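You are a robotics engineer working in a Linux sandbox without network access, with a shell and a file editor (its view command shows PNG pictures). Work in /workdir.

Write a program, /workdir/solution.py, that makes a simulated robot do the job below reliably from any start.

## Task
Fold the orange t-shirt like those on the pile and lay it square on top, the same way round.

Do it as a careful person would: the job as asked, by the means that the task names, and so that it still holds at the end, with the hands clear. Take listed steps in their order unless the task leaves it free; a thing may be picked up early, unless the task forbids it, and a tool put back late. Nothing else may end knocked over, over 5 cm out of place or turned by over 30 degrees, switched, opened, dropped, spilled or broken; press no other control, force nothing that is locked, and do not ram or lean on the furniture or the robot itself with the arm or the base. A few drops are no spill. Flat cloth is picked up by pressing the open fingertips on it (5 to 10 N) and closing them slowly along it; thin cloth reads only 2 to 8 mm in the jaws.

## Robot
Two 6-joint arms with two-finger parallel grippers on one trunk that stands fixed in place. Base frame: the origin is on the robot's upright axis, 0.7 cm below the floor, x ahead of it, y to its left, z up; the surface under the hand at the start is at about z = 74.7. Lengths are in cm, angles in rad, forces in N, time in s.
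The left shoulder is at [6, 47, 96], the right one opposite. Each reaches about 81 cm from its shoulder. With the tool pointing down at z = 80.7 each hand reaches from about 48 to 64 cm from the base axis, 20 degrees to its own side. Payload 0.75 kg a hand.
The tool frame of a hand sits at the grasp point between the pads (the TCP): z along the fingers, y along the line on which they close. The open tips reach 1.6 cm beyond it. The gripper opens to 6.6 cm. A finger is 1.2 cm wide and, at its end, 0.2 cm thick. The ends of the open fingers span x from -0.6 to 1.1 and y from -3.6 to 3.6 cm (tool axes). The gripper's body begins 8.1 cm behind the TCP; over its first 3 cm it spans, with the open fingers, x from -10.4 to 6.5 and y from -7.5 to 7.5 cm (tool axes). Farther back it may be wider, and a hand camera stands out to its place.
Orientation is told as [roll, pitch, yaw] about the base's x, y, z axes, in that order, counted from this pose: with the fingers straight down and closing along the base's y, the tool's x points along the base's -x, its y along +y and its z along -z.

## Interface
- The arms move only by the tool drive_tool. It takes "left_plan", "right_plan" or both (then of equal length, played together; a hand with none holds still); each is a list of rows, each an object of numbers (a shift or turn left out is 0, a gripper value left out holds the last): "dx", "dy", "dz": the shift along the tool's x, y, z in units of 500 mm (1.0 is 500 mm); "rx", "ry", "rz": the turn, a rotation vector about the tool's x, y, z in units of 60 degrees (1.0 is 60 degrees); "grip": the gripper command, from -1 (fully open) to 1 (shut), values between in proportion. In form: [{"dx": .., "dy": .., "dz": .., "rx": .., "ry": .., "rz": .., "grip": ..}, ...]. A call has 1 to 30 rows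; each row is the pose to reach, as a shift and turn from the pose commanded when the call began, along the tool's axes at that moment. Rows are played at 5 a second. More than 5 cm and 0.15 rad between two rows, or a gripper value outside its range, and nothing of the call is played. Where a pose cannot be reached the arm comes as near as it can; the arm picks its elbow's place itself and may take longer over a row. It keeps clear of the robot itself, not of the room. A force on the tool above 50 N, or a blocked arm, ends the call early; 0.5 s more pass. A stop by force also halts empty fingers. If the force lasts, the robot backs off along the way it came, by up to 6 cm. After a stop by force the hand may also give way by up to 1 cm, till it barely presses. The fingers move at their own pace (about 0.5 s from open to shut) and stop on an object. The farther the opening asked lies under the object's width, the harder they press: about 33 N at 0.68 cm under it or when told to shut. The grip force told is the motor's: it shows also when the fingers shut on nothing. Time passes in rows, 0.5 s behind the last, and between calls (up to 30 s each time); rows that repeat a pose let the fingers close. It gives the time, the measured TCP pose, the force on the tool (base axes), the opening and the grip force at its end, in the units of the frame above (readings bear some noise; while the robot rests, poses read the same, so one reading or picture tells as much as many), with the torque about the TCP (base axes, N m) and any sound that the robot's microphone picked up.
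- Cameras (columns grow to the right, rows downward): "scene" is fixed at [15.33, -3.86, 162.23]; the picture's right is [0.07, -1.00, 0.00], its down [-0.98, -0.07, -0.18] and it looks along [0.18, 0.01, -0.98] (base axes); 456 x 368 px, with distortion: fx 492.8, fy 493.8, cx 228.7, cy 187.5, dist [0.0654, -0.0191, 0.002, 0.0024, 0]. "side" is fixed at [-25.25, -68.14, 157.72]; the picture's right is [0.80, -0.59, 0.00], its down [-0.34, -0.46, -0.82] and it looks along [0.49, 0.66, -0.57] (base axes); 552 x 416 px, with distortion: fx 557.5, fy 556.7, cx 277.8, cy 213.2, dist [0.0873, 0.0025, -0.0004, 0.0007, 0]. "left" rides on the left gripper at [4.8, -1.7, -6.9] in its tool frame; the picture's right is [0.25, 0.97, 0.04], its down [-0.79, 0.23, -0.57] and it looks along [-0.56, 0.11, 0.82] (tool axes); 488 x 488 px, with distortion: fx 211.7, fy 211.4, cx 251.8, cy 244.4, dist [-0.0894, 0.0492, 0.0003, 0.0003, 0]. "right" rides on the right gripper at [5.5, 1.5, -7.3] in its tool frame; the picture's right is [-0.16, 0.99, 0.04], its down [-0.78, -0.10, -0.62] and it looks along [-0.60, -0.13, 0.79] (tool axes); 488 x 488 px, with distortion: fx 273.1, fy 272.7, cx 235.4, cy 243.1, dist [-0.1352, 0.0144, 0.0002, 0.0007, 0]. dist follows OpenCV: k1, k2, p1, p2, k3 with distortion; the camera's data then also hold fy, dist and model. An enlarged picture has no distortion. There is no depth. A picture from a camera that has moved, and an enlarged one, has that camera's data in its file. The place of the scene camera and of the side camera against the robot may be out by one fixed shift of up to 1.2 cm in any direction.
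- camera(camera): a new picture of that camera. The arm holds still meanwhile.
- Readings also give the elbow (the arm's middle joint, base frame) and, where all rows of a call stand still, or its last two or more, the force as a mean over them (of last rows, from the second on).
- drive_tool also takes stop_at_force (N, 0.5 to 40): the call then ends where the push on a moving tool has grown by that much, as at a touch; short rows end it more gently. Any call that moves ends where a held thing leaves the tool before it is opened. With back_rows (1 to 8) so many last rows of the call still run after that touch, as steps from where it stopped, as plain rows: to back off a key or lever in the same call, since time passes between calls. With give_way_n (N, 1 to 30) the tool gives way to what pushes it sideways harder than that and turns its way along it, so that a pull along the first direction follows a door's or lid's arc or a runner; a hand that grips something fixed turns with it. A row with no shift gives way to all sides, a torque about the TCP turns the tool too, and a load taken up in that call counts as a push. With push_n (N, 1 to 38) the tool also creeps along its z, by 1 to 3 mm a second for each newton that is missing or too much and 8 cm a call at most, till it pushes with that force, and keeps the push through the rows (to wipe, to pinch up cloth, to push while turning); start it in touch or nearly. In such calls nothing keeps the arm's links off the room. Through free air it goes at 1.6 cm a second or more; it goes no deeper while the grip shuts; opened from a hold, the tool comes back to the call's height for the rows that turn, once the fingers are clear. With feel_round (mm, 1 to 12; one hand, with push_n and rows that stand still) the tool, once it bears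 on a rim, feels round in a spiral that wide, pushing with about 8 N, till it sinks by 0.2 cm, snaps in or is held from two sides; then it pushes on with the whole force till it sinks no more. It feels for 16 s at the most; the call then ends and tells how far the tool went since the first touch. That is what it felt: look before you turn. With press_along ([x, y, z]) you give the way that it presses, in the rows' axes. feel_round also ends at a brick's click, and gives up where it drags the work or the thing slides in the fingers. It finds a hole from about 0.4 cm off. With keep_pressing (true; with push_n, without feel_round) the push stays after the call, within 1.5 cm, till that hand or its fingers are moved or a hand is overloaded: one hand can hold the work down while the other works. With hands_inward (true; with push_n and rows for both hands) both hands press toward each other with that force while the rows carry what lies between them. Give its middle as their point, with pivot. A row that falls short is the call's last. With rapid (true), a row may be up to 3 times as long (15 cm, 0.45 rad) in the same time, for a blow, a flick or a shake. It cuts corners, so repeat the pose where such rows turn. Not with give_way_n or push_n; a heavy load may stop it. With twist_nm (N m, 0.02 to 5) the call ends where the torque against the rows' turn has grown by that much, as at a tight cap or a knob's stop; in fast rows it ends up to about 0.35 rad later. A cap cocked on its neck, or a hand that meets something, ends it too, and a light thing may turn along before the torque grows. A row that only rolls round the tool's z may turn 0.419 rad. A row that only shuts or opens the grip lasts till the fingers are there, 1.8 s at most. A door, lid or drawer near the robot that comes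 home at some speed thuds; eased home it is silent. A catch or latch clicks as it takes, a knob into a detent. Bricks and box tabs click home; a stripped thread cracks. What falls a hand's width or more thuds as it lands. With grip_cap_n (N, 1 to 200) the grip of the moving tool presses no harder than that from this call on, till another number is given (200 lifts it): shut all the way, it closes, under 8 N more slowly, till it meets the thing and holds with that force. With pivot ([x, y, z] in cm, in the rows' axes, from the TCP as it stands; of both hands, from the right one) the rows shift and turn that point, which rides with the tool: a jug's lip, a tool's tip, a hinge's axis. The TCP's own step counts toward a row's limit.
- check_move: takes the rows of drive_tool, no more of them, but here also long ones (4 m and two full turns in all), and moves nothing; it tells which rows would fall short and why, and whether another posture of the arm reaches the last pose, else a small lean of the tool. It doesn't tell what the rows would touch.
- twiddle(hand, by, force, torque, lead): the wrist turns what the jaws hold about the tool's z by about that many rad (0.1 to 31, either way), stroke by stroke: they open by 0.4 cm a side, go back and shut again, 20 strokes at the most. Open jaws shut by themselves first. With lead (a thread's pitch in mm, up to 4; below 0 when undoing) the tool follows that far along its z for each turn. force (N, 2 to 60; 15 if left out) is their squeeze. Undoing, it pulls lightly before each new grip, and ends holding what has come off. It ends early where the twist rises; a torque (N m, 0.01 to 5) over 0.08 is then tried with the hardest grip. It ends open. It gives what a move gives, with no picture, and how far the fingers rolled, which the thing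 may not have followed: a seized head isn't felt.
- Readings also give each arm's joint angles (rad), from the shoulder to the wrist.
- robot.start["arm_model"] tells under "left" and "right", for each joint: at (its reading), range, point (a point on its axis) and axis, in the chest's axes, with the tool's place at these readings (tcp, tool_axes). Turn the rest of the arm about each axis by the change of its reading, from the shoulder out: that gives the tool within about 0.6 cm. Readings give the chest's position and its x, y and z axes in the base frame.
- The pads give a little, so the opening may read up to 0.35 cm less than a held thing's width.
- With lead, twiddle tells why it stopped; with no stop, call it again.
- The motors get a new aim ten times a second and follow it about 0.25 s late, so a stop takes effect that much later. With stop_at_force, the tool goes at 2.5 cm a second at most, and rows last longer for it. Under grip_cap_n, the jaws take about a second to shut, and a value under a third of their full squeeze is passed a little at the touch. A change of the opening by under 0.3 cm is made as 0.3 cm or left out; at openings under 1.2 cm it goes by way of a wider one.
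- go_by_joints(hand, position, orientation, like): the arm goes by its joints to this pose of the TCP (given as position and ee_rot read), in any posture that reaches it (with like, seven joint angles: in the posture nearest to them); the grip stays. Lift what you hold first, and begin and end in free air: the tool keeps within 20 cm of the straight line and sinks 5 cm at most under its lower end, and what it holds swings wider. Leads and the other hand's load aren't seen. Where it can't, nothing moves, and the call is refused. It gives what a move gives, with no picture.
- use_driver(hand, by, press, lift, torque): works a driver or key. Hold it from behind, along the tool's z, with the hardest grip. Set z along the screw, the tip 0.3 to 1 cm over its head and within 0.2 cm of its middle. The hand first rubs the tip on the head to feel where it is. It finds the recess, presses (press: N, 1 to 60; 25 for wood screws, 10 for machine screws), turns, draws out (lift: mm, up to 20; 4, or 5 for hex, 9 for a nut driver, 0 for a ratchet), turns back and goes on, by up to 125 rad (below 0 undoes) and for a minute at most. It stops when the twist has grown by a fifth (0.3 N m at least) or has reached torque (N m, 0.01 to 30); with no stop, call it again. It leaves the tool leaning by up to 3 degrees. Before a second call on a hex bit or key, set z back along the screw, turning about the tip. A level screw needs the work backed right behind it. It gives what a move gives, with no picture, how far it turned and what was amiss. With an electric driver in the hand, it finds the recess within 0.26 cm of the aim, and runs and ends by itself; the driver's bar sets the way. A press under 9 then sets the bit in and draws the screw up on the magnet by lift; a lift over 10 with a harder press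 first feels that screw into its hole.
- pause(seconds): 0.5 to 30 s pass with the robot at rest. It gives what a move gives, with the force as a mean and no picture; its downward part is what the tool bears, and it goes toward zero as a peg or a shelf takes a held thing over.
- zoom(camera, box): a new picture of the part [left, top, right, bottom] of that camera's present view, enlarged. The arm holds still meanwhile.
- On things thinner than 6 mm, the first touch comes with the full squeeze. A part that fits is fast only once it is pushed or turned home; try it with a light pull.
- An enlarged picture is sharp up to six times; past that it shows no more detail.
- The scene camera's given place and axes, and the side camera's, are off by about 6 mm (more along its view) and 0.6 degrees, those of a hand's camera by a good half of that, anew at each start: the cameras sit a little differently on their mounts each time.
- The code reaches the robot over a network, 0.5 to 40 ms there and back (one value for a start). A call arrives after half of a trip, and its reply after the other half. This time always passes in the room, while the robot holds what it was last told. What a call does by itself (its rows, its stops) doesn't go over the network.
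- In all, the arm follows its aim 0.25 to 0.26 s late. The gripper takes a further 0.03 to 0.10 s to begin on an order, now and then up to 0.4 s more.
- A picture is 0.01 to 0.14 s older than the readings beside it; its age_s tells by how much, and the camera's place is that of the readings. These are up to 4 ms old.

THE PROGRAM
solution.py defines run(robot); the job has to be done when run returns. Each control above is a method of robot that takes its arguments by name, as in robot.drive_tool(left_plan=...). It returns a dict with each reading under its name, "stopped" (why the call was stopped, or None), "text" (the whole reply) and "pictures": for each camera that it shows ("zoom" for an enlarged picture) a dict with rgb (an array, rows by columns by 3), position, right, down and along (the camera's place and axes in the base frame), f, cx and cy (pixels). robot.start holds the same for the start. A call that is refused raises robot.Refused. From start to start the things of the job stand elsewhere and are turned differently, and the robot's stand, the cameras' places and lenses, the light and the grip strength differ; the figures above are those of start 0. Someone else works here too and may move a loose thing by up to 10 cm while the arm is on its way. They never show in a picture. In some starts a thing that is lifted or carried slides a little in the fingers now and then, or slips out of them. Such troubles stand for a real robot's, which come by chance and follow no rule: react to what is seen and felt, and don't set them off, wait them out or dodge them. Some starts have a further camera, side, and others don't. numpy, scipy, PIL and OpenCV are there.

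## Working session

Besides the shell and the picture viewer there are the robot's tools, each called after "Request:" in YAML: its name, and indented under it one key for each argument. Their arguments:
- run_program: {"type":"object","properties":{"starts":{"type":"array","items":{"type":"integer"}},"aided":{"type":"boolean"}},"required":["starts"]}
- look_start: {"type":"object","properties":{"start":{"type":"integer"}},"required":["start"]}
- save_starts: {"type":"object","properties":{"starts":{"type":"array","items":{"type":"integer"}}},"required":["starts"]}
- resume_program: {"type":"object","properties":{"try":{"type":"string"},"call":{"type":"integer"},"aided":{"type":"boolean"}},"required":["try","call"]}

Start 0 reads:
clock: 0.0
left_position: [32.09, 15.02, 103.8]
left_ee_rot: [0.018, 0.014, -0.002]
left_contact_force: [-0.4, 0.0, 0.7]
left_torque: [0.01, 0.01, -0.01]
left_finger_gap: 6.61
left_finger_force: 0.1
left_joint angles: [0.887, 0.199, 0.0, 1.389, 0.0, 1.578, 0.885]
left_elbow: [13.38, 37.9, 124.21]
right_position: [39.84, -22.94, 102.87]
right_ee_rot: [-0.014, 0.017, 0.004]
right_contact_force: [0.5, -0.5, 0.5]
right_torque: [-0.03, 0.02, 0.0]
right_finger_gap: 6.61
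right_finger_force: 0.0
right_joint angles: [0.62, 0.208, 0.0, 1.407, 0.0, 1.55, 0.614]
right_elbow: [15.8, -39.99, 124.1]
chest position: [0.02, 0.0, 96.0]
chest axes: [[1.0, 0.0, 0.0], [0.0, 1.0, 0.0], [0.0, 0.0, 1.0]]
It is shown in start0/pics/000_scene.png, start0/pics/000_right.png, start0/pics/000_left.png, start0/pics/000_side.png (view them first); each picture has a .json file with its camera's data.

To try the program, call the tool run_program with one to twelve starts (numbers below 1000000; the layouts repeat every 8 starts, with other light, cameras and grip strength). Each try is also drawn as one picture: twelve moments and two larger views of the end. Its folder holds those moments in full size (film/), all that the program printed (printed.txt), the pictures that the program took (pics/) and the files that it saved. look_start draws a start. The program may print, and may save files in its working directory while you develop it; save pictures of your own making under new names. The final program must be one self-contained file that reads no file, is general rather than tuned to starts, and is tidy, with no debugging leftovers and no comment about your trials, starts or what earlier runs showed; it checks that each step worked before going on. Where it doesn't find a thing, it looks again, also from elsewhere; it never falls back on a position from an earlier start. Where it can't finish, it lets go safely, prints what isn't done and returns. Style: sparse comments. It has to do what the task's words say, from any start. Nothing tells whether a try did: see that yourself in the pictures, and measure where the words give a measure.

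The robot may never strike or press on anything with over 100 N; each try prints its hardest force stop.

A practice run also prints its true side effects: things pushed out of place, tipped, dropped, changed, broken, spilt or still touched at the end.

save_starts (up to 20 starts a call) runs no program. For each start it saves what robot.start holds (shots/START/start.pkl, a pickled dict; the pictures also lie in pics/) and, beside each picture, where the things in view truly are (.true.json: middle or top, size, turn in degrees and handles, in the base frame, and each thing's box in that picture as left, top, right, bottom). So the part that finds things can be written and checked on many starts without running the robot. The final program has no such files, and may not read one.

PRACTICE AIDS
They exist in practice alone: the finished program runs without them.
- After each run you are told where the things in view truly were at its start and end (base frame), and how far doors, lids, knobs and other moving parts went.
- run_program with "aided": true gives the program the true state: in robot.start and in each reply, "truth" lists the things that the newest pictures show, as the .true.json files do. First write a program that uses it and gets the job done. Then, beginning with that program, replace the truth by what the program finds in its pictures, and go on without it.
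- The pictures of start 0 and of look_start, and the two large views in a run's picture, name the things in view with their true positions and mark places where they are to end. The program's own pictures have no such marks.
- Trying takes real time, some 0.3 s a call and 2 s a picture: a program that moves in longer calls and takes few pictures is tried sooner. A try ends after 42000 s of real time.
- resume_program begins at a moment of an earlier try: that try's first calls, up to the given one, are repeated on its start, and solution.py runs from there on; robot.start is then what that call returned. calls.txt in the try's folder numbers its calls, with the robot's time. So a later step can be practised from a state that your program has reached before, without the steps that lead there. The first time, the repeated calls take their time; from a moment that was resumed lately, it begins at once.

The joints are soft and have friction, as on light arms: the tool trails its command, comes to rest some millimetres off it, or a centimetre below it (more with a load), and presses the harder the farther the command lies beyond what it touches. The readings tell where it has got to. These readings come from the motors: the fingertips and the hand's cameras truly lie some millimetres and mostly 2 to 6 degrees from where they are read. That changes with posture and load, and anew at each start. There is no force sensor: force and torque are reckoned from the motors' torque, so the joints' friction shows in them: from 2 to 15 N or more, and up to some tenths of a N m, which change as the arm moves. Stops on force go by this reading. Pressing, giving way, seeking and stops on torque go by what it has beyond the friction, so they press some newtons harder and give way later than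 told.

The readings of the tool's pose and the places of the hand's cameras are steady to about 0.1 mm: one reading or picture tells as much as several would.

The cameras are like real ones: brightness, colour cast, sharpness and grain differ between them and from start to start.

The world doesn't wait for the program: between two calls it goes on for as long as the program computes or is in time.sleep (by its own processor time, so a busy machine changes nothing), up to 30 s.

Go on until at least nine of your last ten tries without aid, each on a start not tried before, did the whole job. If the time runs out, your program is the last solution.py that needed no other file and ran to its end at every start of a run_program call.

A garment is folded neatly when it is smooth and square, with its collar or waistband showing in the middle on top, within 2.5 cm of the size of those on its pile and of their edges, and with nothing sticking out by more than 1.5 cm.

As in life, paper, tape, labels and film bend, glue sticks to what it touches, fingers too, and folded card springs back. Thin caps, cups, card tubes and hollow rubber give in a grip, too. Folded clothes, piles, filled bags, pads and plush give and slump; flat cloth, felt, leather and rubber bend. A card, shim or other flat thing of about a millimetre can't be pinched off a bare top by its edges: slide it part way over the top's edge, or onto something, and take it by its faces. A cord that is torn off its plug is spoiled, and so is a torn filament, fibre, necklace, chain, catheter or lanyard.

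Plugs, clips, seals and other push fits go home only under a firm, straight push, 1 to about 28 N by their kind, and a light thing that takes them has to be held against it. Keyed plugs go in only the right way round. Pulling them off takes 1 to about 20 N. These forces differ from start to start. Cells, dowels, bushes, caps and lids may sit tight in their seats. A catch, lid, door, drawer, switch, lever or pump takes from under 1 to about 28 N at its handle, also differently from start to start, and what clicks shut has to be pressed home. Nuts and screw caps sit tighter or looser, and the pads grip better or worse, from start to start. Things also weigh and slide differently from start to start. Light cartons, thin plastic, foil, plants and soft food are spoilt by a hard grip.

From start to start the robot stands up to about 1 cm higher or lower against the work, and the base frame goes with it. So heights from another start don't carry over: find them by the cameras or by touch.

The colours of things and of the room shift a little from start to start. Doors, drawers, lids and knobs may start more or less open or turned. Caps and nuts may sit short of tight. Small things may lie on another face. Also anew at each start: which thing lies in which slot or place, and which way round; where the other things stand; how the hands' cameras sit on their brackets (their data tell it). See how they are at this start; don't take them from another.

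```bash
cd /workdir; ls -laR . | head -60; cat start0/pics/*.json | head -150; nproc; free -g
```

```text
.:
total 16
drwxr-xr-x  4 agent agent 4096 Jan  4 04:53 .
drwxr-xr-x 22 root  root  4096 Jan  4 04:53 ..
drwxr-xr-x  2 agent agent 4096 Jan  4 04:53 pics
drwxr-xr-x  3 agent agent 4096 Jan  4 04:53 start0

./pics:
total 8
drwxr-xr-x 2 agent agent 4096 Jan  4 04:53 .
drwxr-xr-x 4 agent agent 4096 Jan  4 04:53 ..

./start0:
total 12
drwxr-xr-x 3 agent agent 4096 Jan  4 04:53 .
drwxr-xr-x 4 agent agent 4096 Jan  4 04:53 ..
drwxr-xr-x 2 agent agent 4096 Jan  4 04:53 pics

./start0/pics:
total 1044
drwxr-xr-x 2 agent agent   4096 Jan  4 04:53 .
drwxr-xr-x 3 agent agent   4096 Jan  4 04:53 ..
-rw-r--r-- 1 agent agent    275 Jan  1  1970 000_left.json
-rw-r--r-- 1 agent agent 261960 Jan  1  1970 000_left.png
-rw-r--r-- 1 agent agent    277 Jan  1  1970 000_right.json
-rw-r--r-- 1 agent agent 269764 Jan  1  1970 000_right.png
-rw-r--r-- 1 agent agent    273 Jan  1  1970 000_scene.json
-rw-r--r-- 1 agent agent 245042 Jan  1  1970 000_scene.png
-rw-r--r-- 1 agent agent    275 Jan  1  1970 000_side.json
-rw-r--r-- 1 agent agent 265895 Jan  1  1970 000_side.png
{"position": [27.37, 13.24, 110.64], "right": [-0.2452, 0.9692, -0.0228], "down": [0.8005, 0.2157, 0.5592], "along": [0.5469, 0.1188, -0.8287], "f": 211.7, "cx": 251.8, "cy": 244.4, "fy": 211.4, "dist": [-0.0894, 0.0492, 0.0003, 0.0003, 0], "model": "radial", "age_s": 0.026}{"position": [34.34, -21.41, 110.21], "right": [0.1538, 0.9867, -0.0533], "down": [0.7922, -0.0909, 0.6034], "along": [0.5906, -0.1351, -0.7956], "f": 273.1, "cx": 235.4, "cy": 243.1, "fy": 272.7, "dist": [-0.1352, 0.0144, 0.0002, 0.0007, 0], "model": "radial", "age_s": 0.047}{"position": [15.33, -3.86, 162.23], "right": [0.0664, -0.9978, 0.0], "down":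 [-0.9815, -0.0653, -0.1799], "along": [0.1795, 0.0119, -0.9837], "f": 492.8, "cx": 228.7, "cy": 187.5, "fy": 493.8, "dist": [0.0654, -0.0191, 0.002, 0.0024, 0], "model": "radial", "age_s": 0.045}{"position": [-25.25, -68.14, 157.72], "right": [0.8048, -0.5935, 0.0], "down": [-0.3369, -0.4568, -0.8233], "along": [0.4887, 0.6626, -0.5676], "f": 557.5, "cx": 277.8, "cy": 213.2, "fy": 556.7, "dist": [0.0873, 0.0025, -0.0004, 0.0007, 0], "model": "radial", "age_s": 0.04}2
               total        used        free      shared  buff/cache   available
Mem:               3           0           3           0           0           3
Swap:              0           0           0
```

View /workdir/start0/pics/000_scene.png

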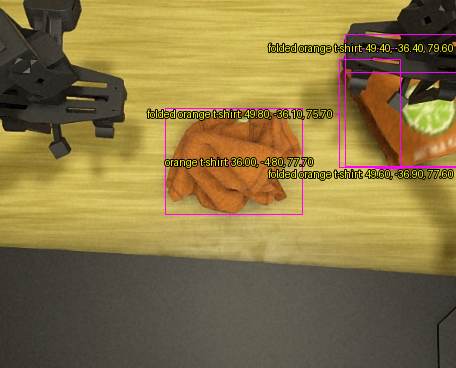

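View /workdir/start0/pics/000_side.png

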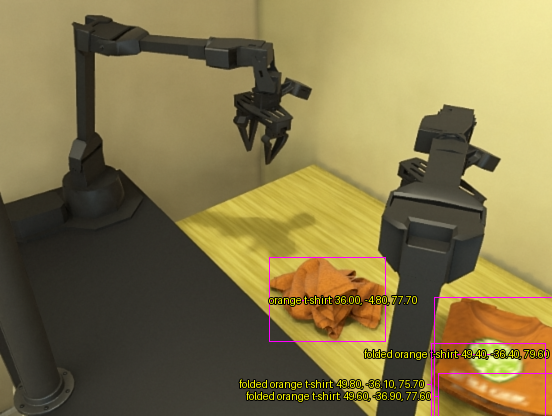

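View /workdir/start0/pics/000_left.png

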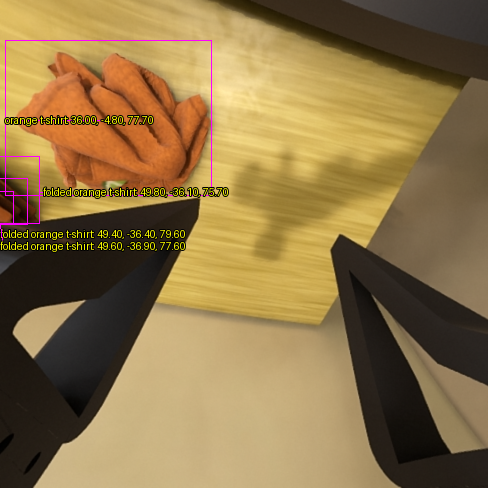

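View /workdir/start0/pics/000_right.png

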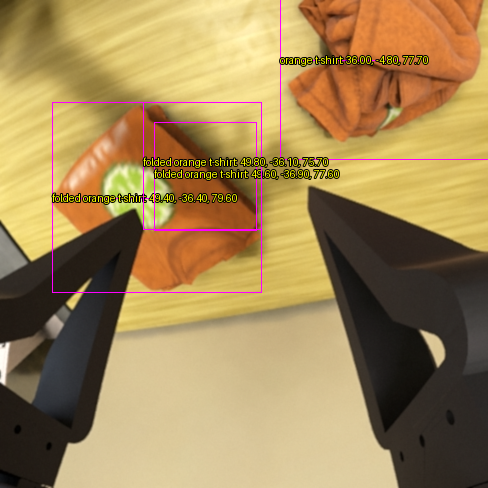

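Request:
save_starts:
  starts: [0,1,2,3,4,5,6,7,8,9,10,11,12,13,14,15]

```text
shots/0: start.pkl, pics/000_scene.true.json, pics/000_right.true.json, pics/000_left.true.json, pics/000_side.true.json
shots/1: start.pkl, pics/000_scene.true.json, pics/000_right.true.json, pics/000_left.true.json, pics/000_side.true.json
shots/2: start.pkl, pics/000_scene.true.json, pics/000_right.true.json, pics/000_left.true.json, pics/000_side.true.json
shots/3: start.pkl, pics/000_scene.true.json, pics/000_right.true.json, pics/000_left.true.json, pics/000_side.true.json
shots/4: start.pkl, pics/000_scene.true.json, pics/000_right.true.json, pics/000_left.true.json, pics/000_side.true.json
shots/5: start.pkl, pics/000_scene.true.json, pics/000_right.true.json, pics/000_left.true.json, pics/000_side.true.json
shots/6: start.pkl, pics/000_scene.true.json, pics/000_right.true.json, pics/000_left.true.json, pics/000_side.true.json
shots/7: start.pkl, pics/000_scene.true.json, pics/000_right.true.json, pics/000_left.true.json, pics/000_side.true.json
shots/8: start.pkl, pics/000_scene.true.json, pics/000_right.true.json, pics/000_left.true.json, pics/000_side.true.json
shots/9: start.pkl, pics/000_scene.true.json, pics/000_right.true.json, pics/000_left.true.json, pics/000_side.true.json
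shots/10: start.pkl, pics/000_scene.true.json, pics/000_right.true.json, pics/000_left.true.json, pics/000_side.true.json
shots/11: start.pkl, pics/000_scene.true.json, pics/000_right.true.json, pics/000_left.true.json, pics/000_side.true.json
shots/12: start.pkl, pics/000_scene.true.json, pics/000_right.true.json, pics/000_left.true.json, pics/000_side.true.json
shots/13: start.pkl, pics/000_scene.true.json, pics/000_right.true.json, pics/000_left.true.json, pics/000_side.true.json
shots/14: start.pkl, pics/000_scene.true.json, pics/000_right.true.json, pics/000_left.true.json, pics/000_side.true.json
shots/15: start.pkl, pics/000_scene.true.json, pics/000_right.true.json, pics/000_left.true.json, pics/000_side.true.json
```

Request:
look_start:
  start: 1

```text
clock: 0.0
left_position: [29.13, 20.26, 110.36]
left_ee_rot: [0.016, 0.012, -0.002]
left_contact_force: [-0.1, 1.1, 0.0]
left_torque: [0.01, 0.02, -0.05]
left_finger_gap: 6.59
left_finger_force: 0.0
left_joint angles: [0.859, 0.003, 0.0, 1.421, 0.0, 1.737, 0.855]
left_elbow: [10.0, 42.4, 126.02]
right_position: [32.92, -12.53, 97.88]
right_ee_rot: [-0.019, 0.014, 0.005]
right_contact_force: [0.0, 0.2, 0.5]
right_torque: [0.05, 0.02, 0.01]
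right_finger_gap: 6.59
right_finger_force: 0.0
right_joint angles: [0.908, 0.304, 0.0, 1.433, 0.0, 1.429, 0.902]
right_elbow: [14.99, -35.39, 122.8]
chest position: [-0.01, -0.0, 96.02]
chest axes: [[1.0, -0.0001, 0.0], [0.0001, 1.0, 0.0], [0.0, 0.0, 1.0]]
pictures: runs/002_start1/pics/000_scene.png, runs/002_start1/pics/000_right.png, runs/002_start1/pics/000_left.png, runs/002_start1/pics/000_side.png
```

```bash
cd /workdir; ls shots/0 shots/0/pics; cat shots/0/pics/000_scene.true.json; echo; python -c "
import pickle,numpy as np
s=pickle.load(open('shots/0/start.pkl','rb'))
for k,v in s.items():
    if k=='pictures':
        for c,p in v.items(): print(c,{a:(b if a!='rgb' else b.shape) for a,b in p.items()})
    else: print(k,repr(v))
"; python -V; pip list 2>/dev/null; which gcc g++ cc clang
```

```text
shots/0:
pics
start.pkl

shots/0/pics:
000_left.json
000_left.png
000_left.true.json
000_right.json
000_right.png
000_right.true.json
000_scene.json
000_scene.png
000_scene.true.json
000_side.json
000_side.png
000_side.true.json
{"time_s": 0.0, "things": [{"name": "orange t-shirt", "centre": [36.0, -4.8, 77.7], "corners": [[29.8, -14.2, 75.1], [40.2, -15.7, 75.6], [42.5, 3.0, 74.8], [28.3, 6.5, 76.4]], "top_z": 84.2, "own_corners": [[29.8, -14.2, 75.1], [33.1, -11.2, 75.5], [38.4, -14.7, 74.8], [31.3, 5.5, 74.8]], "lies_open": 0.2, "neck": [42.5, -12.8, 74.9], "box": [165, 108, 302, 214]}, {"name": "folded orange t-shirt", "centre": [49.4, -36.4, 79.6], "corners": [[36.4, -32.2, 80.6], [44.8, -49.2, 80.6], [62.5, -40.8, 80.6], [56.5, -23.2, 79.8]], "top_z": 80.7, "box": [345, 34, 462, 166]}, {"name": "folded orange t-shirt", "centre": [49.6, -36.9, 77.6], "corners": [[36.5, -33.0, 78.6], [45.3, -49.8, 78.5], [62.8, -41.2, 78.5], [56.4, -23.6, 78.0]], "top_z": 78.7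, "box": [345, 72, 461, 167]}, {"name": "folded orange t-shirt", "centre": [49.8, -36.1, 75.7], "corners": [[37.0, -31.6, 76.6], [44.9, -48.8, 76.5], [62.7, -40.9, 76.6], [57.1, -23.2, 76.1]], "top_z": 76.7, "box": [339, 59, 400, 167]}]}
stopped None
text 'clock: 0.0\nleft_position: [32.09, 15.02, 103.8]\nleft_ee_rot: [0.018, 0.014, -0.002]\nleft_contact_force: [-0.4, 0.0, 0.7]\nleft_torque: [0.01, 0.01, -0.01]\nleft_finger_gap: 6.61\nleft_finger_force: 0.1\nleft_joint angles: [0.887, 0.199, 0.0, 1.389, 0.0, 1.578, 0.885]\nleft_elbow: [13.38, 37.9, 124.21]\nright_position: [39.84, -22.94, 102.87]\nright_ee_rot: [-0.014, 0.017, 0.004]\nright_contact_force: [0.5, -0.5, 0.5]\nright_torque: [-0.03, 0.02, 0.0]\nright_finger_gap: 6.61\nright_finger_force: 0.0\nright_joint angles: [0.62, 0.208, 0.0, 1.407, 0.0, 1.55, 0.614]\nright_elbow: [15.8, -39.99, 124.1]\nchest position: [0.02, 0.0, 96.0]\nchest axes: [[1.0, 0.0, 0.0], [0.0, 1.0, 0.0], [0.0, 0.0, 1.0]]'
clock 0.0
left_position [32.09, 15.02, 103.8]
left_ee_rot [0.018, 0.014, -0.002]
left_contact_force [-0.4, 0.0, 0.7]
left_torque [0.01, 0.01, -0.01]
left_finger_gap 6.61
left_finger_force 0.1
left_joint angles [0.887, 0.199, 0.0, 1.389, 0.0, 1.578, 0.885]
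left_elbow [13.38, 37.9, 124.21]
right_position [39.84, -22.94, 102.87]
right_ee_rot [-0.014, 0.017, 0.004]
right_contact_force [0.5, -0.5, 0.5]
right_torque [-0.03, 0.02, 0.0]
right_finger_gap 6.61
right_finger_force 0.0
right_joint angles [0.62, 0.208, 0.0, 1.407, 0.0, 1.55, 0.614]
right_elbow [15.8, -39.99, 124.1]
chest position [0.02, 0.0, 96.0]
chest axes [[1.0, 0.0, 0.0], [0.0, 1.0, 0.0], [0.0, 0.0, 1.0]]
scene {'position': array([ 15.33,  -3.86, 162.23]), 'right': array([ 0.0664, -0.9978,  0.    ]), 'down': array([-0.9815, -0.0653, -0.1799]), 'along': array([ 0.1795,  0.0119, -0.9837]), 'f': 492.8, 'cx': 228.7, 'cy': 187.5, 'fy': 493.8, 'dist': array([ 0.0654, -0.0191,  0.002 ,  0.0024,  0.    ]), 'model': 'radial', 'age_s': 0.045, 'rgb': (368, 456, 3)}
right {'position': array([ 34.34, -21.41, 110.21]), 'right': array([ 0.1538,  0.9867, -0.0533]), 'down': array([ 0.7922, -0.0909,  0.6034]), 'along': array([ 0.5906, -0.1351, -0.7956]), 'f': 273.1, 'cx': 235.4, 'cy': 243.1, 'fy': 272.7, 'dist': array([-0.1352,  0.0144,  0.0002,  0.0007,  0.    ]), 'model': 'radial', 'age_s': 0.047, 'rgb': (488, 488, 3)}
left {'position': array([ 27.37,  13.24, 110.64]), 'right': array([-0.2452,  0.9692, -0.0228]), 'down': array([0.8005, 0.2157, 0.5592]), 'along': array([ 0.5469,  0.1188, -0.8287]), 'f': 211.7, 'cx': 251.8, 'cy': 244.4, 'fy': 211.4, 'dist': array([-0.0894,  0.0492,  0.0003,  0.0003,  0.    ]), 'model': 'radial', 'age_s': 0.026, 'rgb': (488, 488, 3)}
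side {'position': array([-25.25, -68.14, 157.72]), 'right': array([ 0.8048, -0.5935,  0.    ]), 'down': array([-0.3369, -0.4568, -0.8233]), 'along': array([ 0.4887,  0.6626, -0.5676]), 'f': 557.5, 'cx': 277.8, 'cy': 213.2, 'fy': 556.7, 'dist': array([ 0.0873,  0.0025, -0.0004,  0.0007,  0.    ]), 'model': 'radial', 'age_s': 0.04, 'rgb': (416, 552, 3)}
arm_model {'left': {'at': [0.88733, 0.19827, 0.0, 1.38858, 0.00017, 1.5783, 0.88418], 'range': [[-3.05433, 3.05433], [-1.81514, 1.22173], [0.0, 0.0], [0.03491, 3.10669], [-3.05433, 3.05433], [-1.8326, 2.19911], [-3.05433, 3.05433]], 'point': [[6.0, 47.0, -4.8], [6.0, 47.0, 0.0], [6.0, 47.0, 0.0], [13.42, 37.89, 28.24], [26.05, 22.39, 27.92], [32.36, 14.63, 27.76], [32.2, 14.82, 17.29]], 'axis': [[0.0, 0.0, -1.0], [0.7754, 0.6315, 0.0], [0.0, 0.0, 0.0], [0.7754, 0.6315, 0.0], [-0.6314, 0.7753, 0.016], [0.7754, 0.6315, -0.0002], [0.015, -0.0181, 0.9997]], 'slides': [False, False, False, False, False, False, False], 'tcp': [32.07, 14.99, 7.79], 'tool_axes': [[-0.9999, 0.0022, 0.0142], [0.0025, 0.9998, 0.0181], [-0.0142, 0.0181, -0.9997]]}, 'right': {'at': [0.61872, 0.207, 0.0, 1.40708, -0.00052, 1.55055, 0.61505], 'range': [[-3.05433, 3.05433], [-1.81514, 1.22173], [0.0, 0.0], [0.03491, 3.10669], [-3.05433, 3.05433], [-1.8326, 2.19911], [-3.05433, 3.05433]], 'point': [[6.0, -47.0, -4.81], [6.0, -47.0, 0.0], [6.0, -47.0, 0.0], [15.77, -40.04, 28.14], [32.05, -28.45, 27.27], [40.19, -22.66, 26.84], [39.99, -22.81, 16.37]], 'axis': [[0.0, 0.0, 1.0], [-0.58, 0.8146, 0.0], [0.0, 0.0, 0.0], [-0.58, 0.8146, 0.0], [0.8139, 0.5795, -0.0432], [-0.58, 0.8146, -0.0006], [-0.0184, -0.0139, -0.9997]], 'slides': [False, False, False, False, False, False, False], 'tcp': [39.83, -22.94, 6.87], 'tool_axes': [[-0.9998, -0.0028, 0.0177], [-0.0031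, 0.9999, -0.0138], [-0.0176, -0.0139, -0.9997]]}}
Python 3.13.15which: no gcc in (/usr/local/sbin:/usr/local/bin:/usr/sbin:/usr/bin:/sbin:/bin)
which: no g++ in (/usr/local/sbin:/usr/local/bin:/usr/sbin:/usr/bin:/sbin:/bin)
which: no cc in (/usr/local/sbin:/usr/local/bin:/usr/sbin:/usr/bin:/sbin:/bin)
which: no clang in (/usr/local/sbin:/usr/local/bin:/usr/sbin:/usr/bin:/sbin:/bin)
```

```bash
cd /workdir; python -c "
import pickle,numpy as np,cv2,json,glob
ims=[]
for i in range(16):
    s=pickle.load(open(f'shots/{i}/start.pkl','rb'))
    print(i,list(s['pictures']),s['pictures']['scene']['position'],s['pictures']['scene']['f'],s['pictures']['scene']['rgb'].shape, s['pictures']['scene']['along'])
    d={}
    for f in glob.glob(f'shots/{i}/pics/*.true.json'):
        t=json.load(open(f))
        for o in (t if isinstance(t,list) else t.get('things',[])):
            d[json.dumps({k:v for k,v in o.items() if k not in('box',)})]=1
    for k in d: print('   ',k)
    ims.append(cv2.resize(s['pictures']['scene']['rgb'][...,::-1],(456,368)))
cv2.imwrite('m.png',np.vstack([np.hstack(ims[i*4:i*4+4]) for i in range(4)]))
"
```

```text
0 ['scene', 'right', 'left', 'side'] [ 15.33  -3.86 162.23] 492.8 (368, 456, 3) [ 0.1795  0.0119 -0.9837]
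    {"name": "orange t-shirt", "centre": [36.0, -4.8, 77.7], "corners": [[29.8, -14.2, 75.1], [40.2, -15.7, 75.6], [42.5, 3.0, 74.8], [28.3, 6.5, 76.4]], "top_z": 84.2, "own_corners": [[29.8, -14.2, 75.1], [33.1, -11.2, 75.5], [38.4, -14.7, 74.8], [31.3, 5.5, 74.8]], "lies_open": 0.2, "neck": [42.5, -12.8, 74.9]}
    {"name": "folded orange t-shirt", "centre": [49.4, -36.4, 79.6], "corners": [[36.4, -32.2, 80.6], [44.8, -49.2, 80.6], [62.5, -40.8, 80.6], [56.5, -23.2, 79.8]], "top_z": 80.7}
    {"name": "folded orange t-shirt", "centre": [49.6, -36.9, 77.6], "corners": [[36.5, -33.0, 78.6], [45.3, -49.8, 78.5], [62.8, -41.2, 78.5], [56.4, -23.6, 78.0]], "top_z": 78.7}
    {"name": "folded orange t-shirt", "centre": [49.8, -36.1, 75.7], "corners": [[37.0, -31.6, 76.6], [44.9, -48.8, 76.5], [62.7, -40.9, 76.6], [57.1, -23.2, 76.1]], "top_z": 76.7}
1 ['scene', 'right', 'left', 'side'] [ 46.41  -0.61 158.97] 492.8 (368, 456, 3) [-0.2088  0.1481 -0.9667]
    {"name": "orange t-shirt", "centre": [43.9, 1.9, 77.3], "corners": [[32.5, 8.2, 75.8], [42.5, -13.1, 75.9], [56.1, 3.0, 75.3], [39.3, 14.9, 75.4]], "top_z": 82.8, "own_corners": [[42.5, -13.1, 75.9], [45.7, -8.1, 75.0], [44.4, -4.9, 74.8], [36.4, 12.9, 74.8]], "lies_open": 0.23, "neck": [54.6, 3.9, 75.9]}
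    {"name": "folded orange t-shirt", "centre": [48.4, -26.4, 79.7], "corners": [[35.0, -28.8, 80.6], [50.9, -40.1, 80.6], [63.4, -26.1, 79.9], [45.6, -13.1, 80.7]], "top_z": 80.8}
    {"name": "folded orange t-shirt", "centre": [48.0, -26.9, 77.6], "corners": [[34.6, -29.5, 78.6], [50.8, -40.5, 78.5], [62.9, -26.3, 78.0], [45.0, -13.6, 78.6]], "top_z": 78.7}
    {"name": "folded orange t-shirt", "centre": [48.8, -26.7, 75.7], "corners": [[35.4, -28.7, 76.6], [51.0, -40.3, 76.6], [63.7, -26.7, 76.1], [46.4, -13.3, 76.7]], "top_z": 76.7}
2 ['scene', 'right', 'left', 'side'] [ 14.95  19.04 158.51] 482.0 (368, 456, 3) [ 0.4182 -0.0823 -0.9046]
    {"name": "orange t-shirt", "centre": [48.5, 8.8, 76.8], "corners": [[36.7, 15.3, 76.0], [50.6, -2.0, 74.9], [60.3, 6.0, 74.5], [37.6, 20.4, 74.8]], "top_z": 83.1, "own_corners": [[40.3, 12.6, 73.9], [44.9, 7.4, 73.8], [47.3, 2.6, 73.8], [38.9, 19.5, 73.8]], "lies_open": 0.19, "neck": [59.2, 7.5, 75.0]}
    {"name": "folded orange t-shirt", "centre": [41.8, -33.2, 78.6], "corners": [[28.2, -33.0, 79.7], [41.2, -46.8, 79.6], [55.7, -33.7, 79.6], [44.8, -18.5, 78.9]], "top_z": 79.8}
    {"name": "folded orange t-shirt", "centre": [42.1, -33.7, 76.6], "corners": [[28.5, -33.8, 77.6], [41.8, -47.3, 77.5], [56.0, -33.9, 77.5], [44.8, -19.0, 77.0]], "top_z": 77.7}
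    {"name": "folded orange t-shirt", "centre": [42.1, -32.9, 74.7], "corners": [[28.5, -32.3, 75.7], [41.2, -46.4, 75.6], [55.9, -33.7, 75.6], [45.4, -18.4, 75.1]], "top_z": 75.7}
3 ['scene', 'right', 'left', 'side'] [ 10.35  -6.07 156.6 ] 497.7 (368, 456, 3) [ 0.3555  0.051  -0.9333]
    {"name": "orange t-shirt", "centre": [43.2, -4.4, 77.4], "corners": [[34.5, 7.1, 75.1], [37.8, -12.7, 74.4], [54.0, -11.2, 74.8], [47.3, 2.7, 74.5]], "top_z": 84.7, "own_corners": [[35.9, -6.6, 74.2], [41.8, -4.7, 75.2], [45.5, -12.7, 74.1], [37.5, 5.4, 74.1]], "lies_open": 0.17, "neck": [54.5, -9.6, 74.7]}
    {"name": "folded orange t-shirt", "centre": [47.0, -44.6, 78.9], "corners": [[36.0, -36.5, 79.9], [38.8, -55.9, 79.8], [57.5, -55.3, 79.1], [54.7, -33.4, 79.9]], "top_z": 80.0}
    {"name": "folded orange t-shirt", "centre": [46.4, -44.7, 76.9], "corners": [[35.2, -36.8, 77.8], [38.4, -56.1, 77.8], [57.1, -55.0, 77.3], [53.9, -33.3, 77.9]], "top_z": 78.0}
    {"name": "folded orange t-shirt", "centre": [47.1, -45.1, 74.9], "corners": [[36.4, -36.8, 75.8], [38.7, -56.1, 75.8], [57.3, -55.9, 75.4], [55.1, -34.2, 75.9]], "top_z": 76.0}
4 ['scene', 'right', 'left', 'side'] [ 11.54   5.49 153.98] 492.8 (368, 456, 3) [ 0.4187 -0.1988 -0.8861]
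    {"name": "orange t-shirt", "centre": [45.6, -8.2, 76.7], "corners": [[35.7, 0.7, 75.2], [43.9, -18.3, 74.5], [57.8, -10.8, 74.6], [45.5, 3.0, 75.0]], "top_z": 82.4, "own_corners": [[37.5, -8.2, 74.1], [39.8, -16.2, 74.3], [44.6, -17.0, 74.0], [40.2, 1.5, 74.0]], "lies_open": 0.2, "neck": [56.5, -9.6, 75.2]}
    {"name": "folded orange t-shirt", "centre": [38.6, -38.0, 78.9], "corners": [[25.1, -39.4, 79.9], [39.6, -51.6, 79.8], [52.5, -36.8, 79.8], [39.9, -23.0, 79.1]], "top_z": 80.0}
    {"name": "folded orange t-shirt", "centre": [39.0, -38.4, 76.8], "corners": [[25.5, -40.0, 77.8], [40.3, -52.0, 77.8], [52.8, -37.0, 77.8], [40.0, -23.5, 77.2]], "top_z": 77.9}
    {"name": "folded orange t-shirt", "centre": [38.9, -37.6, 74.9], "corners": [[25.4, -38.5, 75.9], [39.5, -51.1, 75.8], [52.7, -36.8, 75.8], [40.5, -22.8, 75.3]], "top_z": 75.9}
5 ['scene', 'right', 'left', 'side'] [ 19.6    4.36 158.44] 507.7 (368, 456, 3) [ 0.2394  0.0573 -0.9692]
    {"name": "orange t-shirt", "centre": [46.9, 9.9, 76.9], "corners": [[39.5, 1.8, 76.1], [55.1, 3.2, 75.8], [60.1, 11.7, 74.5], [37.9, 21.7, 74.8]], "top_z": 84.3, "own_corners": [[41.6, 13.6, 74.0], [47.7, 13.1, 75.9], [52.2, 4.0, 73.9], [41.3, 17.0, 73.9]], "lies_open": 0.2, "neck": [58.8, 10.7, 74.0]}
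    {"name": "folded orange t-shirt", "centre": [53.8, -19.7, 78.7], "corners": [[44.0, -10.3, 79.8], [44.0, -29.2, 79.7], [63.6, -29.6, 79.7], [66.0, -11.1, 79.0]], "top_z": 79.9}
    {"name": "folded orange t-shirt", "centre": [53.7, -20.3, 76.7], "corners": [[43.7, -11.0, 77.7], [44.1, -30.0, 77.6], [63.6, -30.0, 77.6], [65.7, -11.5, 77.1]], "top_z": 77.8}
    {"name": "folded orange t-shirt", "centre": [54.3, -19.7, 74.8], "corners": [[44.8, -10.0, 75.8], [44.3, -28.9, 75.7], [63.7, -29.8, 75.7], [66.6, -11.4, 75.2]], "top_z": 75.8}
6 ['scene', 'right', 'left', 'side'] [ 29.83  -2.13 158.59] 502.7 (368, 456, 3) [ 0.0614  0.0734 -0.9954]
    {"name": "orange t-shirt", "centre": [45.7, 2.9, 76.5], "corners": [[34.3, 10.1, 74.6], [44.7, -10.0, 73.7], [56.5, -0.5, 73.8], [47.7, 12.9, 77.1]], "top_z": 83.9, "own_corners": [[43.1, -0.5, 74.3], [47.3, -4.7, 78.2], [45.1, -8.5, 73.4], [38.2, 10.2, 73.4]], "lies_open": 0.17, "neck": [55.0, 0.5, 74.3]}
7 ['scene', 'right', 'left', 'side'] [  9.67  14.94 153.35] 502.7 (368, 456, 3) [ 0.3696 -0.257  -0.893 ]
    {"name": "orange t-shirt", "centre": [39.3, 1.6, 76.5], "corners": [[31.5, 8.5, 78.6], [32.8, -7.4, 75.2], [50.8, -3.6, 73.3], [46.6, 9.7, 74.0]], "top_z": 82.9, "own_corners": [[33.2, 1.2, 73.3], [40.7, -3.4, 73.6], [42.7, -4.0, 73.3], [35.6, 7.8, 73.3]], "lies_open": 0.17, "neck": [49.4, 0.0, 73.3]}
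    {"name": "folded orange t-shirt", "centre": [42.7, -45.1, 78.1], "corners": [[29.2, -42.9, 79.1], [40.1, -58.5, 79.0], [56.3, -47.6, 79.0], [47.8, -31.0, 78.3]], "top_z": 79.2}
    {"name": "folded orange t-shirt", "centre": [43.0, -45.6, 76.1], "corners": [[29.5, -43.7, 77.1], [40.6, -59.0, 77.0], [56.6, -47.8, 77.0], [47.7, -31.5, 76.4]], "top_z": 77.1}
    {"name": "folded orange t-shirt", "centre": [43.1, -44.8, 74.1], "corners": [[29.7, -42.2, 75.1], [40.1, -58.0, 75.0], [56.6, -47.6, 75.0], [48.4, -30.9, 74.5]], "top_z": 75.1}
8 ['scene', 'right', 'left', 'side'] [ 10.82  15.04 157.33] 502.7 (368, 456, 3) [ 0.3192 -0.2511 -0.9138]
    {"name": "orange t-shirt", "centre": [36.0, -4.8, 77.7], "corners": [[29.8, -14.2, 75.1], [40.2, -15.7, 75.6], [42.5, 3.0, 74.8], [28.3, 6.5, 76.4]], "top_z": 84.2, "own_corners": [[29.8, -14.2, 75.1], [33.1, -11.2, 75.5], [38.4, -14.7, 74.8], [31.3, 5.5, 74.8]], "lies_open": 0.2, "neck": [42.5, -12.8, 74.9]}
    {"name": "folded orange t-shirt", "centre": [49.4, -36.4, 79.6], "corners": [[36.4, -32.2, 80.6], [44.8, -49.2, 80.6], [62.5, -40.8, 80.6], [56.5, -23.2, 79.8]], "top_z": 80.7}
    {"name": "folded orange t-shirt", "centre": [49.6, -36.9, 77.6], "corners": [[36.5, -33.0, 78.6], [45.3, -49.8, 78.5], [62.8, -41.2, 78.5], [56.4, -23.6, 78.0]], "top_z": 78.7}
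    {"name": "folded orange t-shirt", "centre": [49.8, -36.1, 75.7], "corners": [[37.0, -31.6, 76.6], [44.9, -48.8, 76.5], [62.7, -40.9, 76.6], [57.1, -23.2, 76.1]], "top_z": 76.7}
9 ['scene', 'right', 'left', 'side'] [ 12.84  18.2  156.92] 497.7 (368, 456, 3) [ 0.3865 -0.1516 -0.9098]
    {"name": "orange t-shirt", "centre": [43.9, 1.9, 77.3], "corners": [[32.5, 8.2, 75.8], [42.5, -13.1, 75.9], [56.1, 3.0, 75.3], [39.3, 14.9, 75.4]], "top_z": 82.8, "own_corners": [[42.5, -13.1, 75.9], [45.7, -8.1, 75.0], [44.4, -4.9, 74.8], [36.4, 12.9, 74.8]], "lies_open": 0.23, "neck": [54.6, 3.9, 75.9]}
    {"name": "folded orange t-shirt", "centre": [48.4, -26.4, 79.7], "corners": [[35.0, -28.8, 80.6], [50.9, -40.1, 80.6], [63.4, -26.1, 79.9], [45.6, -13.1, 80.7]], "top_z": 80.8}
    {"name": "folded orange t-shirt", "centre": [48.0, -26.9, 77.6], "corners": [[34.6, -29.5, 78.6], [50.8, -40.5, 78.5], [62.9, -26.3, 78.0], [45.0, -13.6, 78.6]], "top_z": 78.7}
    {"name": "folded orange t-shirt", "centre": [48.8, -26.7, 75.7], "corners": [[35.4, -28.7, 76.6], [51.0, -40.3, 76.6], [63.7, -26.7, 76.1], [46.4, -13.3, 76.7]], "top_z": 76.7}
10 ['scene', 'right', 'left', 'side'] [ 54.92   1.84 156.47] 497.7 (368, 456, 3) [-0.2964  0.0291 -0.9546]
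    {"name": "orange t-shirt", "centre": [48.5, 8.8, 76.8], "corners": [[36.7, 15.4, 76.0], [50.6, -2.0, 74.9], [60.3, 6.0, 74.5], [37.6, 20.4, 74.8]], "top_z": 83.1, "own_corners": [[40.3, 12.6, 73.9], [44.9, 7.5, 73.8], [47.3, 2.6, 73.8], [38.9, 19.5, 73.8]], "lies_open": 0.19, "neck": [59.2, 7.5, 75.0]}
    {"name": "folded orange t-shirt", "centre": [41.8, -33.2, 78.6], "corners": [[28.2, -33.0, 79.7], [41.2, -46.8, 79.6], [55.7, -33.7, 79.6], [44.8, -18.5, 78.9]], "top_z": 79.8}
    {"name": "folded orange t-shirt", "centre": [42.2, -33.7, 76.6], "corners": [[28.5, -33.8, 77.6], [41.8, -47.3, 77.5], [56.0, -33.9, 77.5], [44.8, -19.0, 77.0]], "top_z": 77.7}
    {"name": "folded orange t-shirt", "centre": [42.1, -32.8, 74.7], "corners": [[28.6, -32.3, 75.7], [41.2, -46.4, 75.6], [55.9, -33.7, 75.6], [45.4, -18.4, 75.1]], "top_z": 75.7}
11 ['scene', 'right', 'left', 'side'] [ 11.81  -2.08 157.28] 492.8 (368, 456, 3) [ 0.3241 -0.0444 -0.945 ]
    {"name": "orange t-shirt", "centre": [43.2, -4.4, 77.4], "corners": [[34.5, 7.1, 75.1], [37.8, -12.7, 74.4], [54.0, -11.2, 74.8], [47.3, 2.7, 74.5]], "top_z": 84.7, "own_corners": [[35.9, -6.6, 74.2], [41.8, -4.7, 75.2], [45.5, -12.7, 74.1], [37.5, 5.4, 74.1]], "lies_open": 0.17, "neck": [54.5, -9.6, 74.7]}
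    {"name": "folded orange t-shirt", "centre": [47.0, -44.6, 78.9], "corners": [[36.0, -36.5, 79.9], [38.8, -55.9, 79.8], [57.5, -55.3, 79.1], [54.7, -33.4, 79.9]], "top_z": 80.0}
    {"name": "folded orange t-shirt", "centre": [46.4, -44.7, 76.9], "corners": [[35.2, -36.8, 77.8], [38.4, -56.1, 77.8], [57.1, -55.0, 77.3], [53.9, -33.3, 77.9]], "top_z": 78.0}
    {"name": "folded orange t-shirt", "centre": [47.1, -45.1, 74.9], "corners": [[36.4, -36.8, 75.8], [38.7, -56.1, 75.8], [57.3, -55.9, 75.4], [55.1, -34.2, 75.9]], "top_z": 76.0}
12 ['scene', 'right', 'left', 'side'] [ 36.11   0.44 158.85] 512.8 (368, 456, 3) [-0.0114 -0.079  -0.9968]
    {"name": "orange t-shirt", "centre": [45.6, -8.2, 76.7], "corners": [[35.7, 0.7, 75.2], [43.9, -18.3, 74.5], [57.8, -10.8, 74.6], [45.5, 3.0, 75.0]], "top_z": 82.4, "own_corners": [[37.5, -8.3, 74.1], [39.8, -16.2, 74.3], [44.5, -17.0, 74.0], [40.2, 1.5, 74.0]], "lies_open": 0.2, "neck": [56.4, -9.7, 75.2]}
    {"name": "folded orange t-shirt", "centre": [38.6, -38.0, 78.9], "corners": [[25.0, -39.4, 79.9], [39.6, -51.6, 79.8], [52.5, -36.8, 79.8], [39.9, -23.0, 79.1]], "top_z": 80.0}
    {"name": "folded orange t-shirt", "centre": [39.0, -38.4, 76.8], "corners": [[25.5, -40.1, 77.8], [40.3, -52.0, 77.8], [52.8, -37.0, 77.8], [40.0, -23.5, 77.2]], "top_z": 77.9}
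    {"name": "folded orange t-shirt", "centre": [38.9, -37.6, 74.9], "corners": [[25.3, -38.5, 75.9], [39.5, -51.1, 75.8], [52.7, -36.8, 75.8], [40.5, -22.8, 75.3]], "top_z": 75.9}
13 ['scene', 'right', 'left', 'side'] [ 15.14  14.35 156.78] 512.8 (368, 456, 3) [ 0.3389 -0.0918 -0.9363]
    {"name": "orange t-shirt", "centre": [46.9, 9.9, 76.9], "corners": [[39.5, 1.8, 76.1], [55.1, 3.2, 75.8], [60.1, 11.7, 74.5], [37.9, 21.7, 74.8]], "top_z": 84.3, "own_corners": [[41.6, 13.6, 74.0], [47.7, 13.1, 75.9], [52.3, 3.9, 73.9], [41.3, 17.0, 73.9]], "lies_open": 0.2, "neck": [58.8, 10.7, 74.0]}
    {"name": "folded orange t-shirt", "centre": [53.8, -19.8, 78.7], "corners": [[44.0, -10.3, 79.8], [44.0, -29.2, 79.7], [63.5, -29.6, 79.7], [66.0, -11.1, 79.0]], "top_z": 79.9}
    {"name": "folded orange t-shirt", "centre": [53.7, -20.4, 76.7], "corners": [[43.7, -11.0, 77.7], [44.1, -30.0, 77.6], [63.6, -30.0, 77.6], [65.7, -11.5, 77.1]], "top_z": 77.8}
    {"name": "folded orange t-shirt", "centre": [54.3, -19.7, 74.8], "corners": [[44.8, -10.0, 75.8], [44.3, -28.9, 75.7], [63.7, -29.8, 75.7], [66.6, -11.4, 75.2]], "top_z": 75.8}
14 ['scene', 'right', 'left', 'side'] [ 16.13  17.82 156.53] 512.8 (368, 456, 3) [ 0.336  -0.2361 -0.9118]
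    {"name": "orange t-shirt", "centre": [45.7, 2.9, 76.5], "corners": [[34.3, 10.1, 74.6], [44.7, -10.0, 73.7], [56.5, -0.5, 73.8], [47.7, 12.9, 77.1]], "top_z": 83.9, "own_corners": [[43.1, -0.5, 74.3], [47.3, -4.7, 78.2], [45.1, -8.5, 73.4], [38.2, 10.2, 73.4]], "lies_open": 0.17, "neck": [55.0, 0.5, 74.3]}
15 ['scene', 'right', 'left', 'side'] [ 46.38 -19.59 154.13] 512.8 (368, 456, 3) [-0.2865  0.3008 -0.9097]
    {"name": "orange t-shirt", "centre": [39.3, 1.6, 76.5], "corners": [[31.5, 8.5, 78.6], [32.8, -7.4, 75.2], [50.8, -3.6, 73.3], [46.6, 9.7, 74.0]], "top_z": 82.9, "own_corners": [[33.2, 1.2, 73.3], [40.7, -3.5, 73.6], [42.7, -4.0, 73.3], [35.6, 7.8, 73.3]], "lies_open": 0.17, "neck": [49.4, -0.1, 73.3]}
    {"name": "folded orange t-shirt", "centre": [42.7, -45.1, 78.1], "corners": [[29.2, -42.9, 79.1], [40.1, -58.5, 79.0], [56.3, -47.6, 79.0], [47.7, -31.0, 78.3]], "top_z": 79.2}
    {"name": "folded orange t-shirt", "centre": [42.9, -45.6, 76.1], "corners": [[29.4, -43.7, 77.1], [40.6, -59.0, 77.0], [56.6, -47.9, 77.0], [47.7, -31.5, 76.4]], "top_z": 77.1}
    {"name": "folded orange t-shirt", "centre": [43.0, -44.8, 74.1], "corners": [[29.7, -42.2, 75.1], [40.1, -58.0, 75.0], [56.6, -47.6, 75.0], [48.4, -30.9, 74.5]], "top_z": 75.1}
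```

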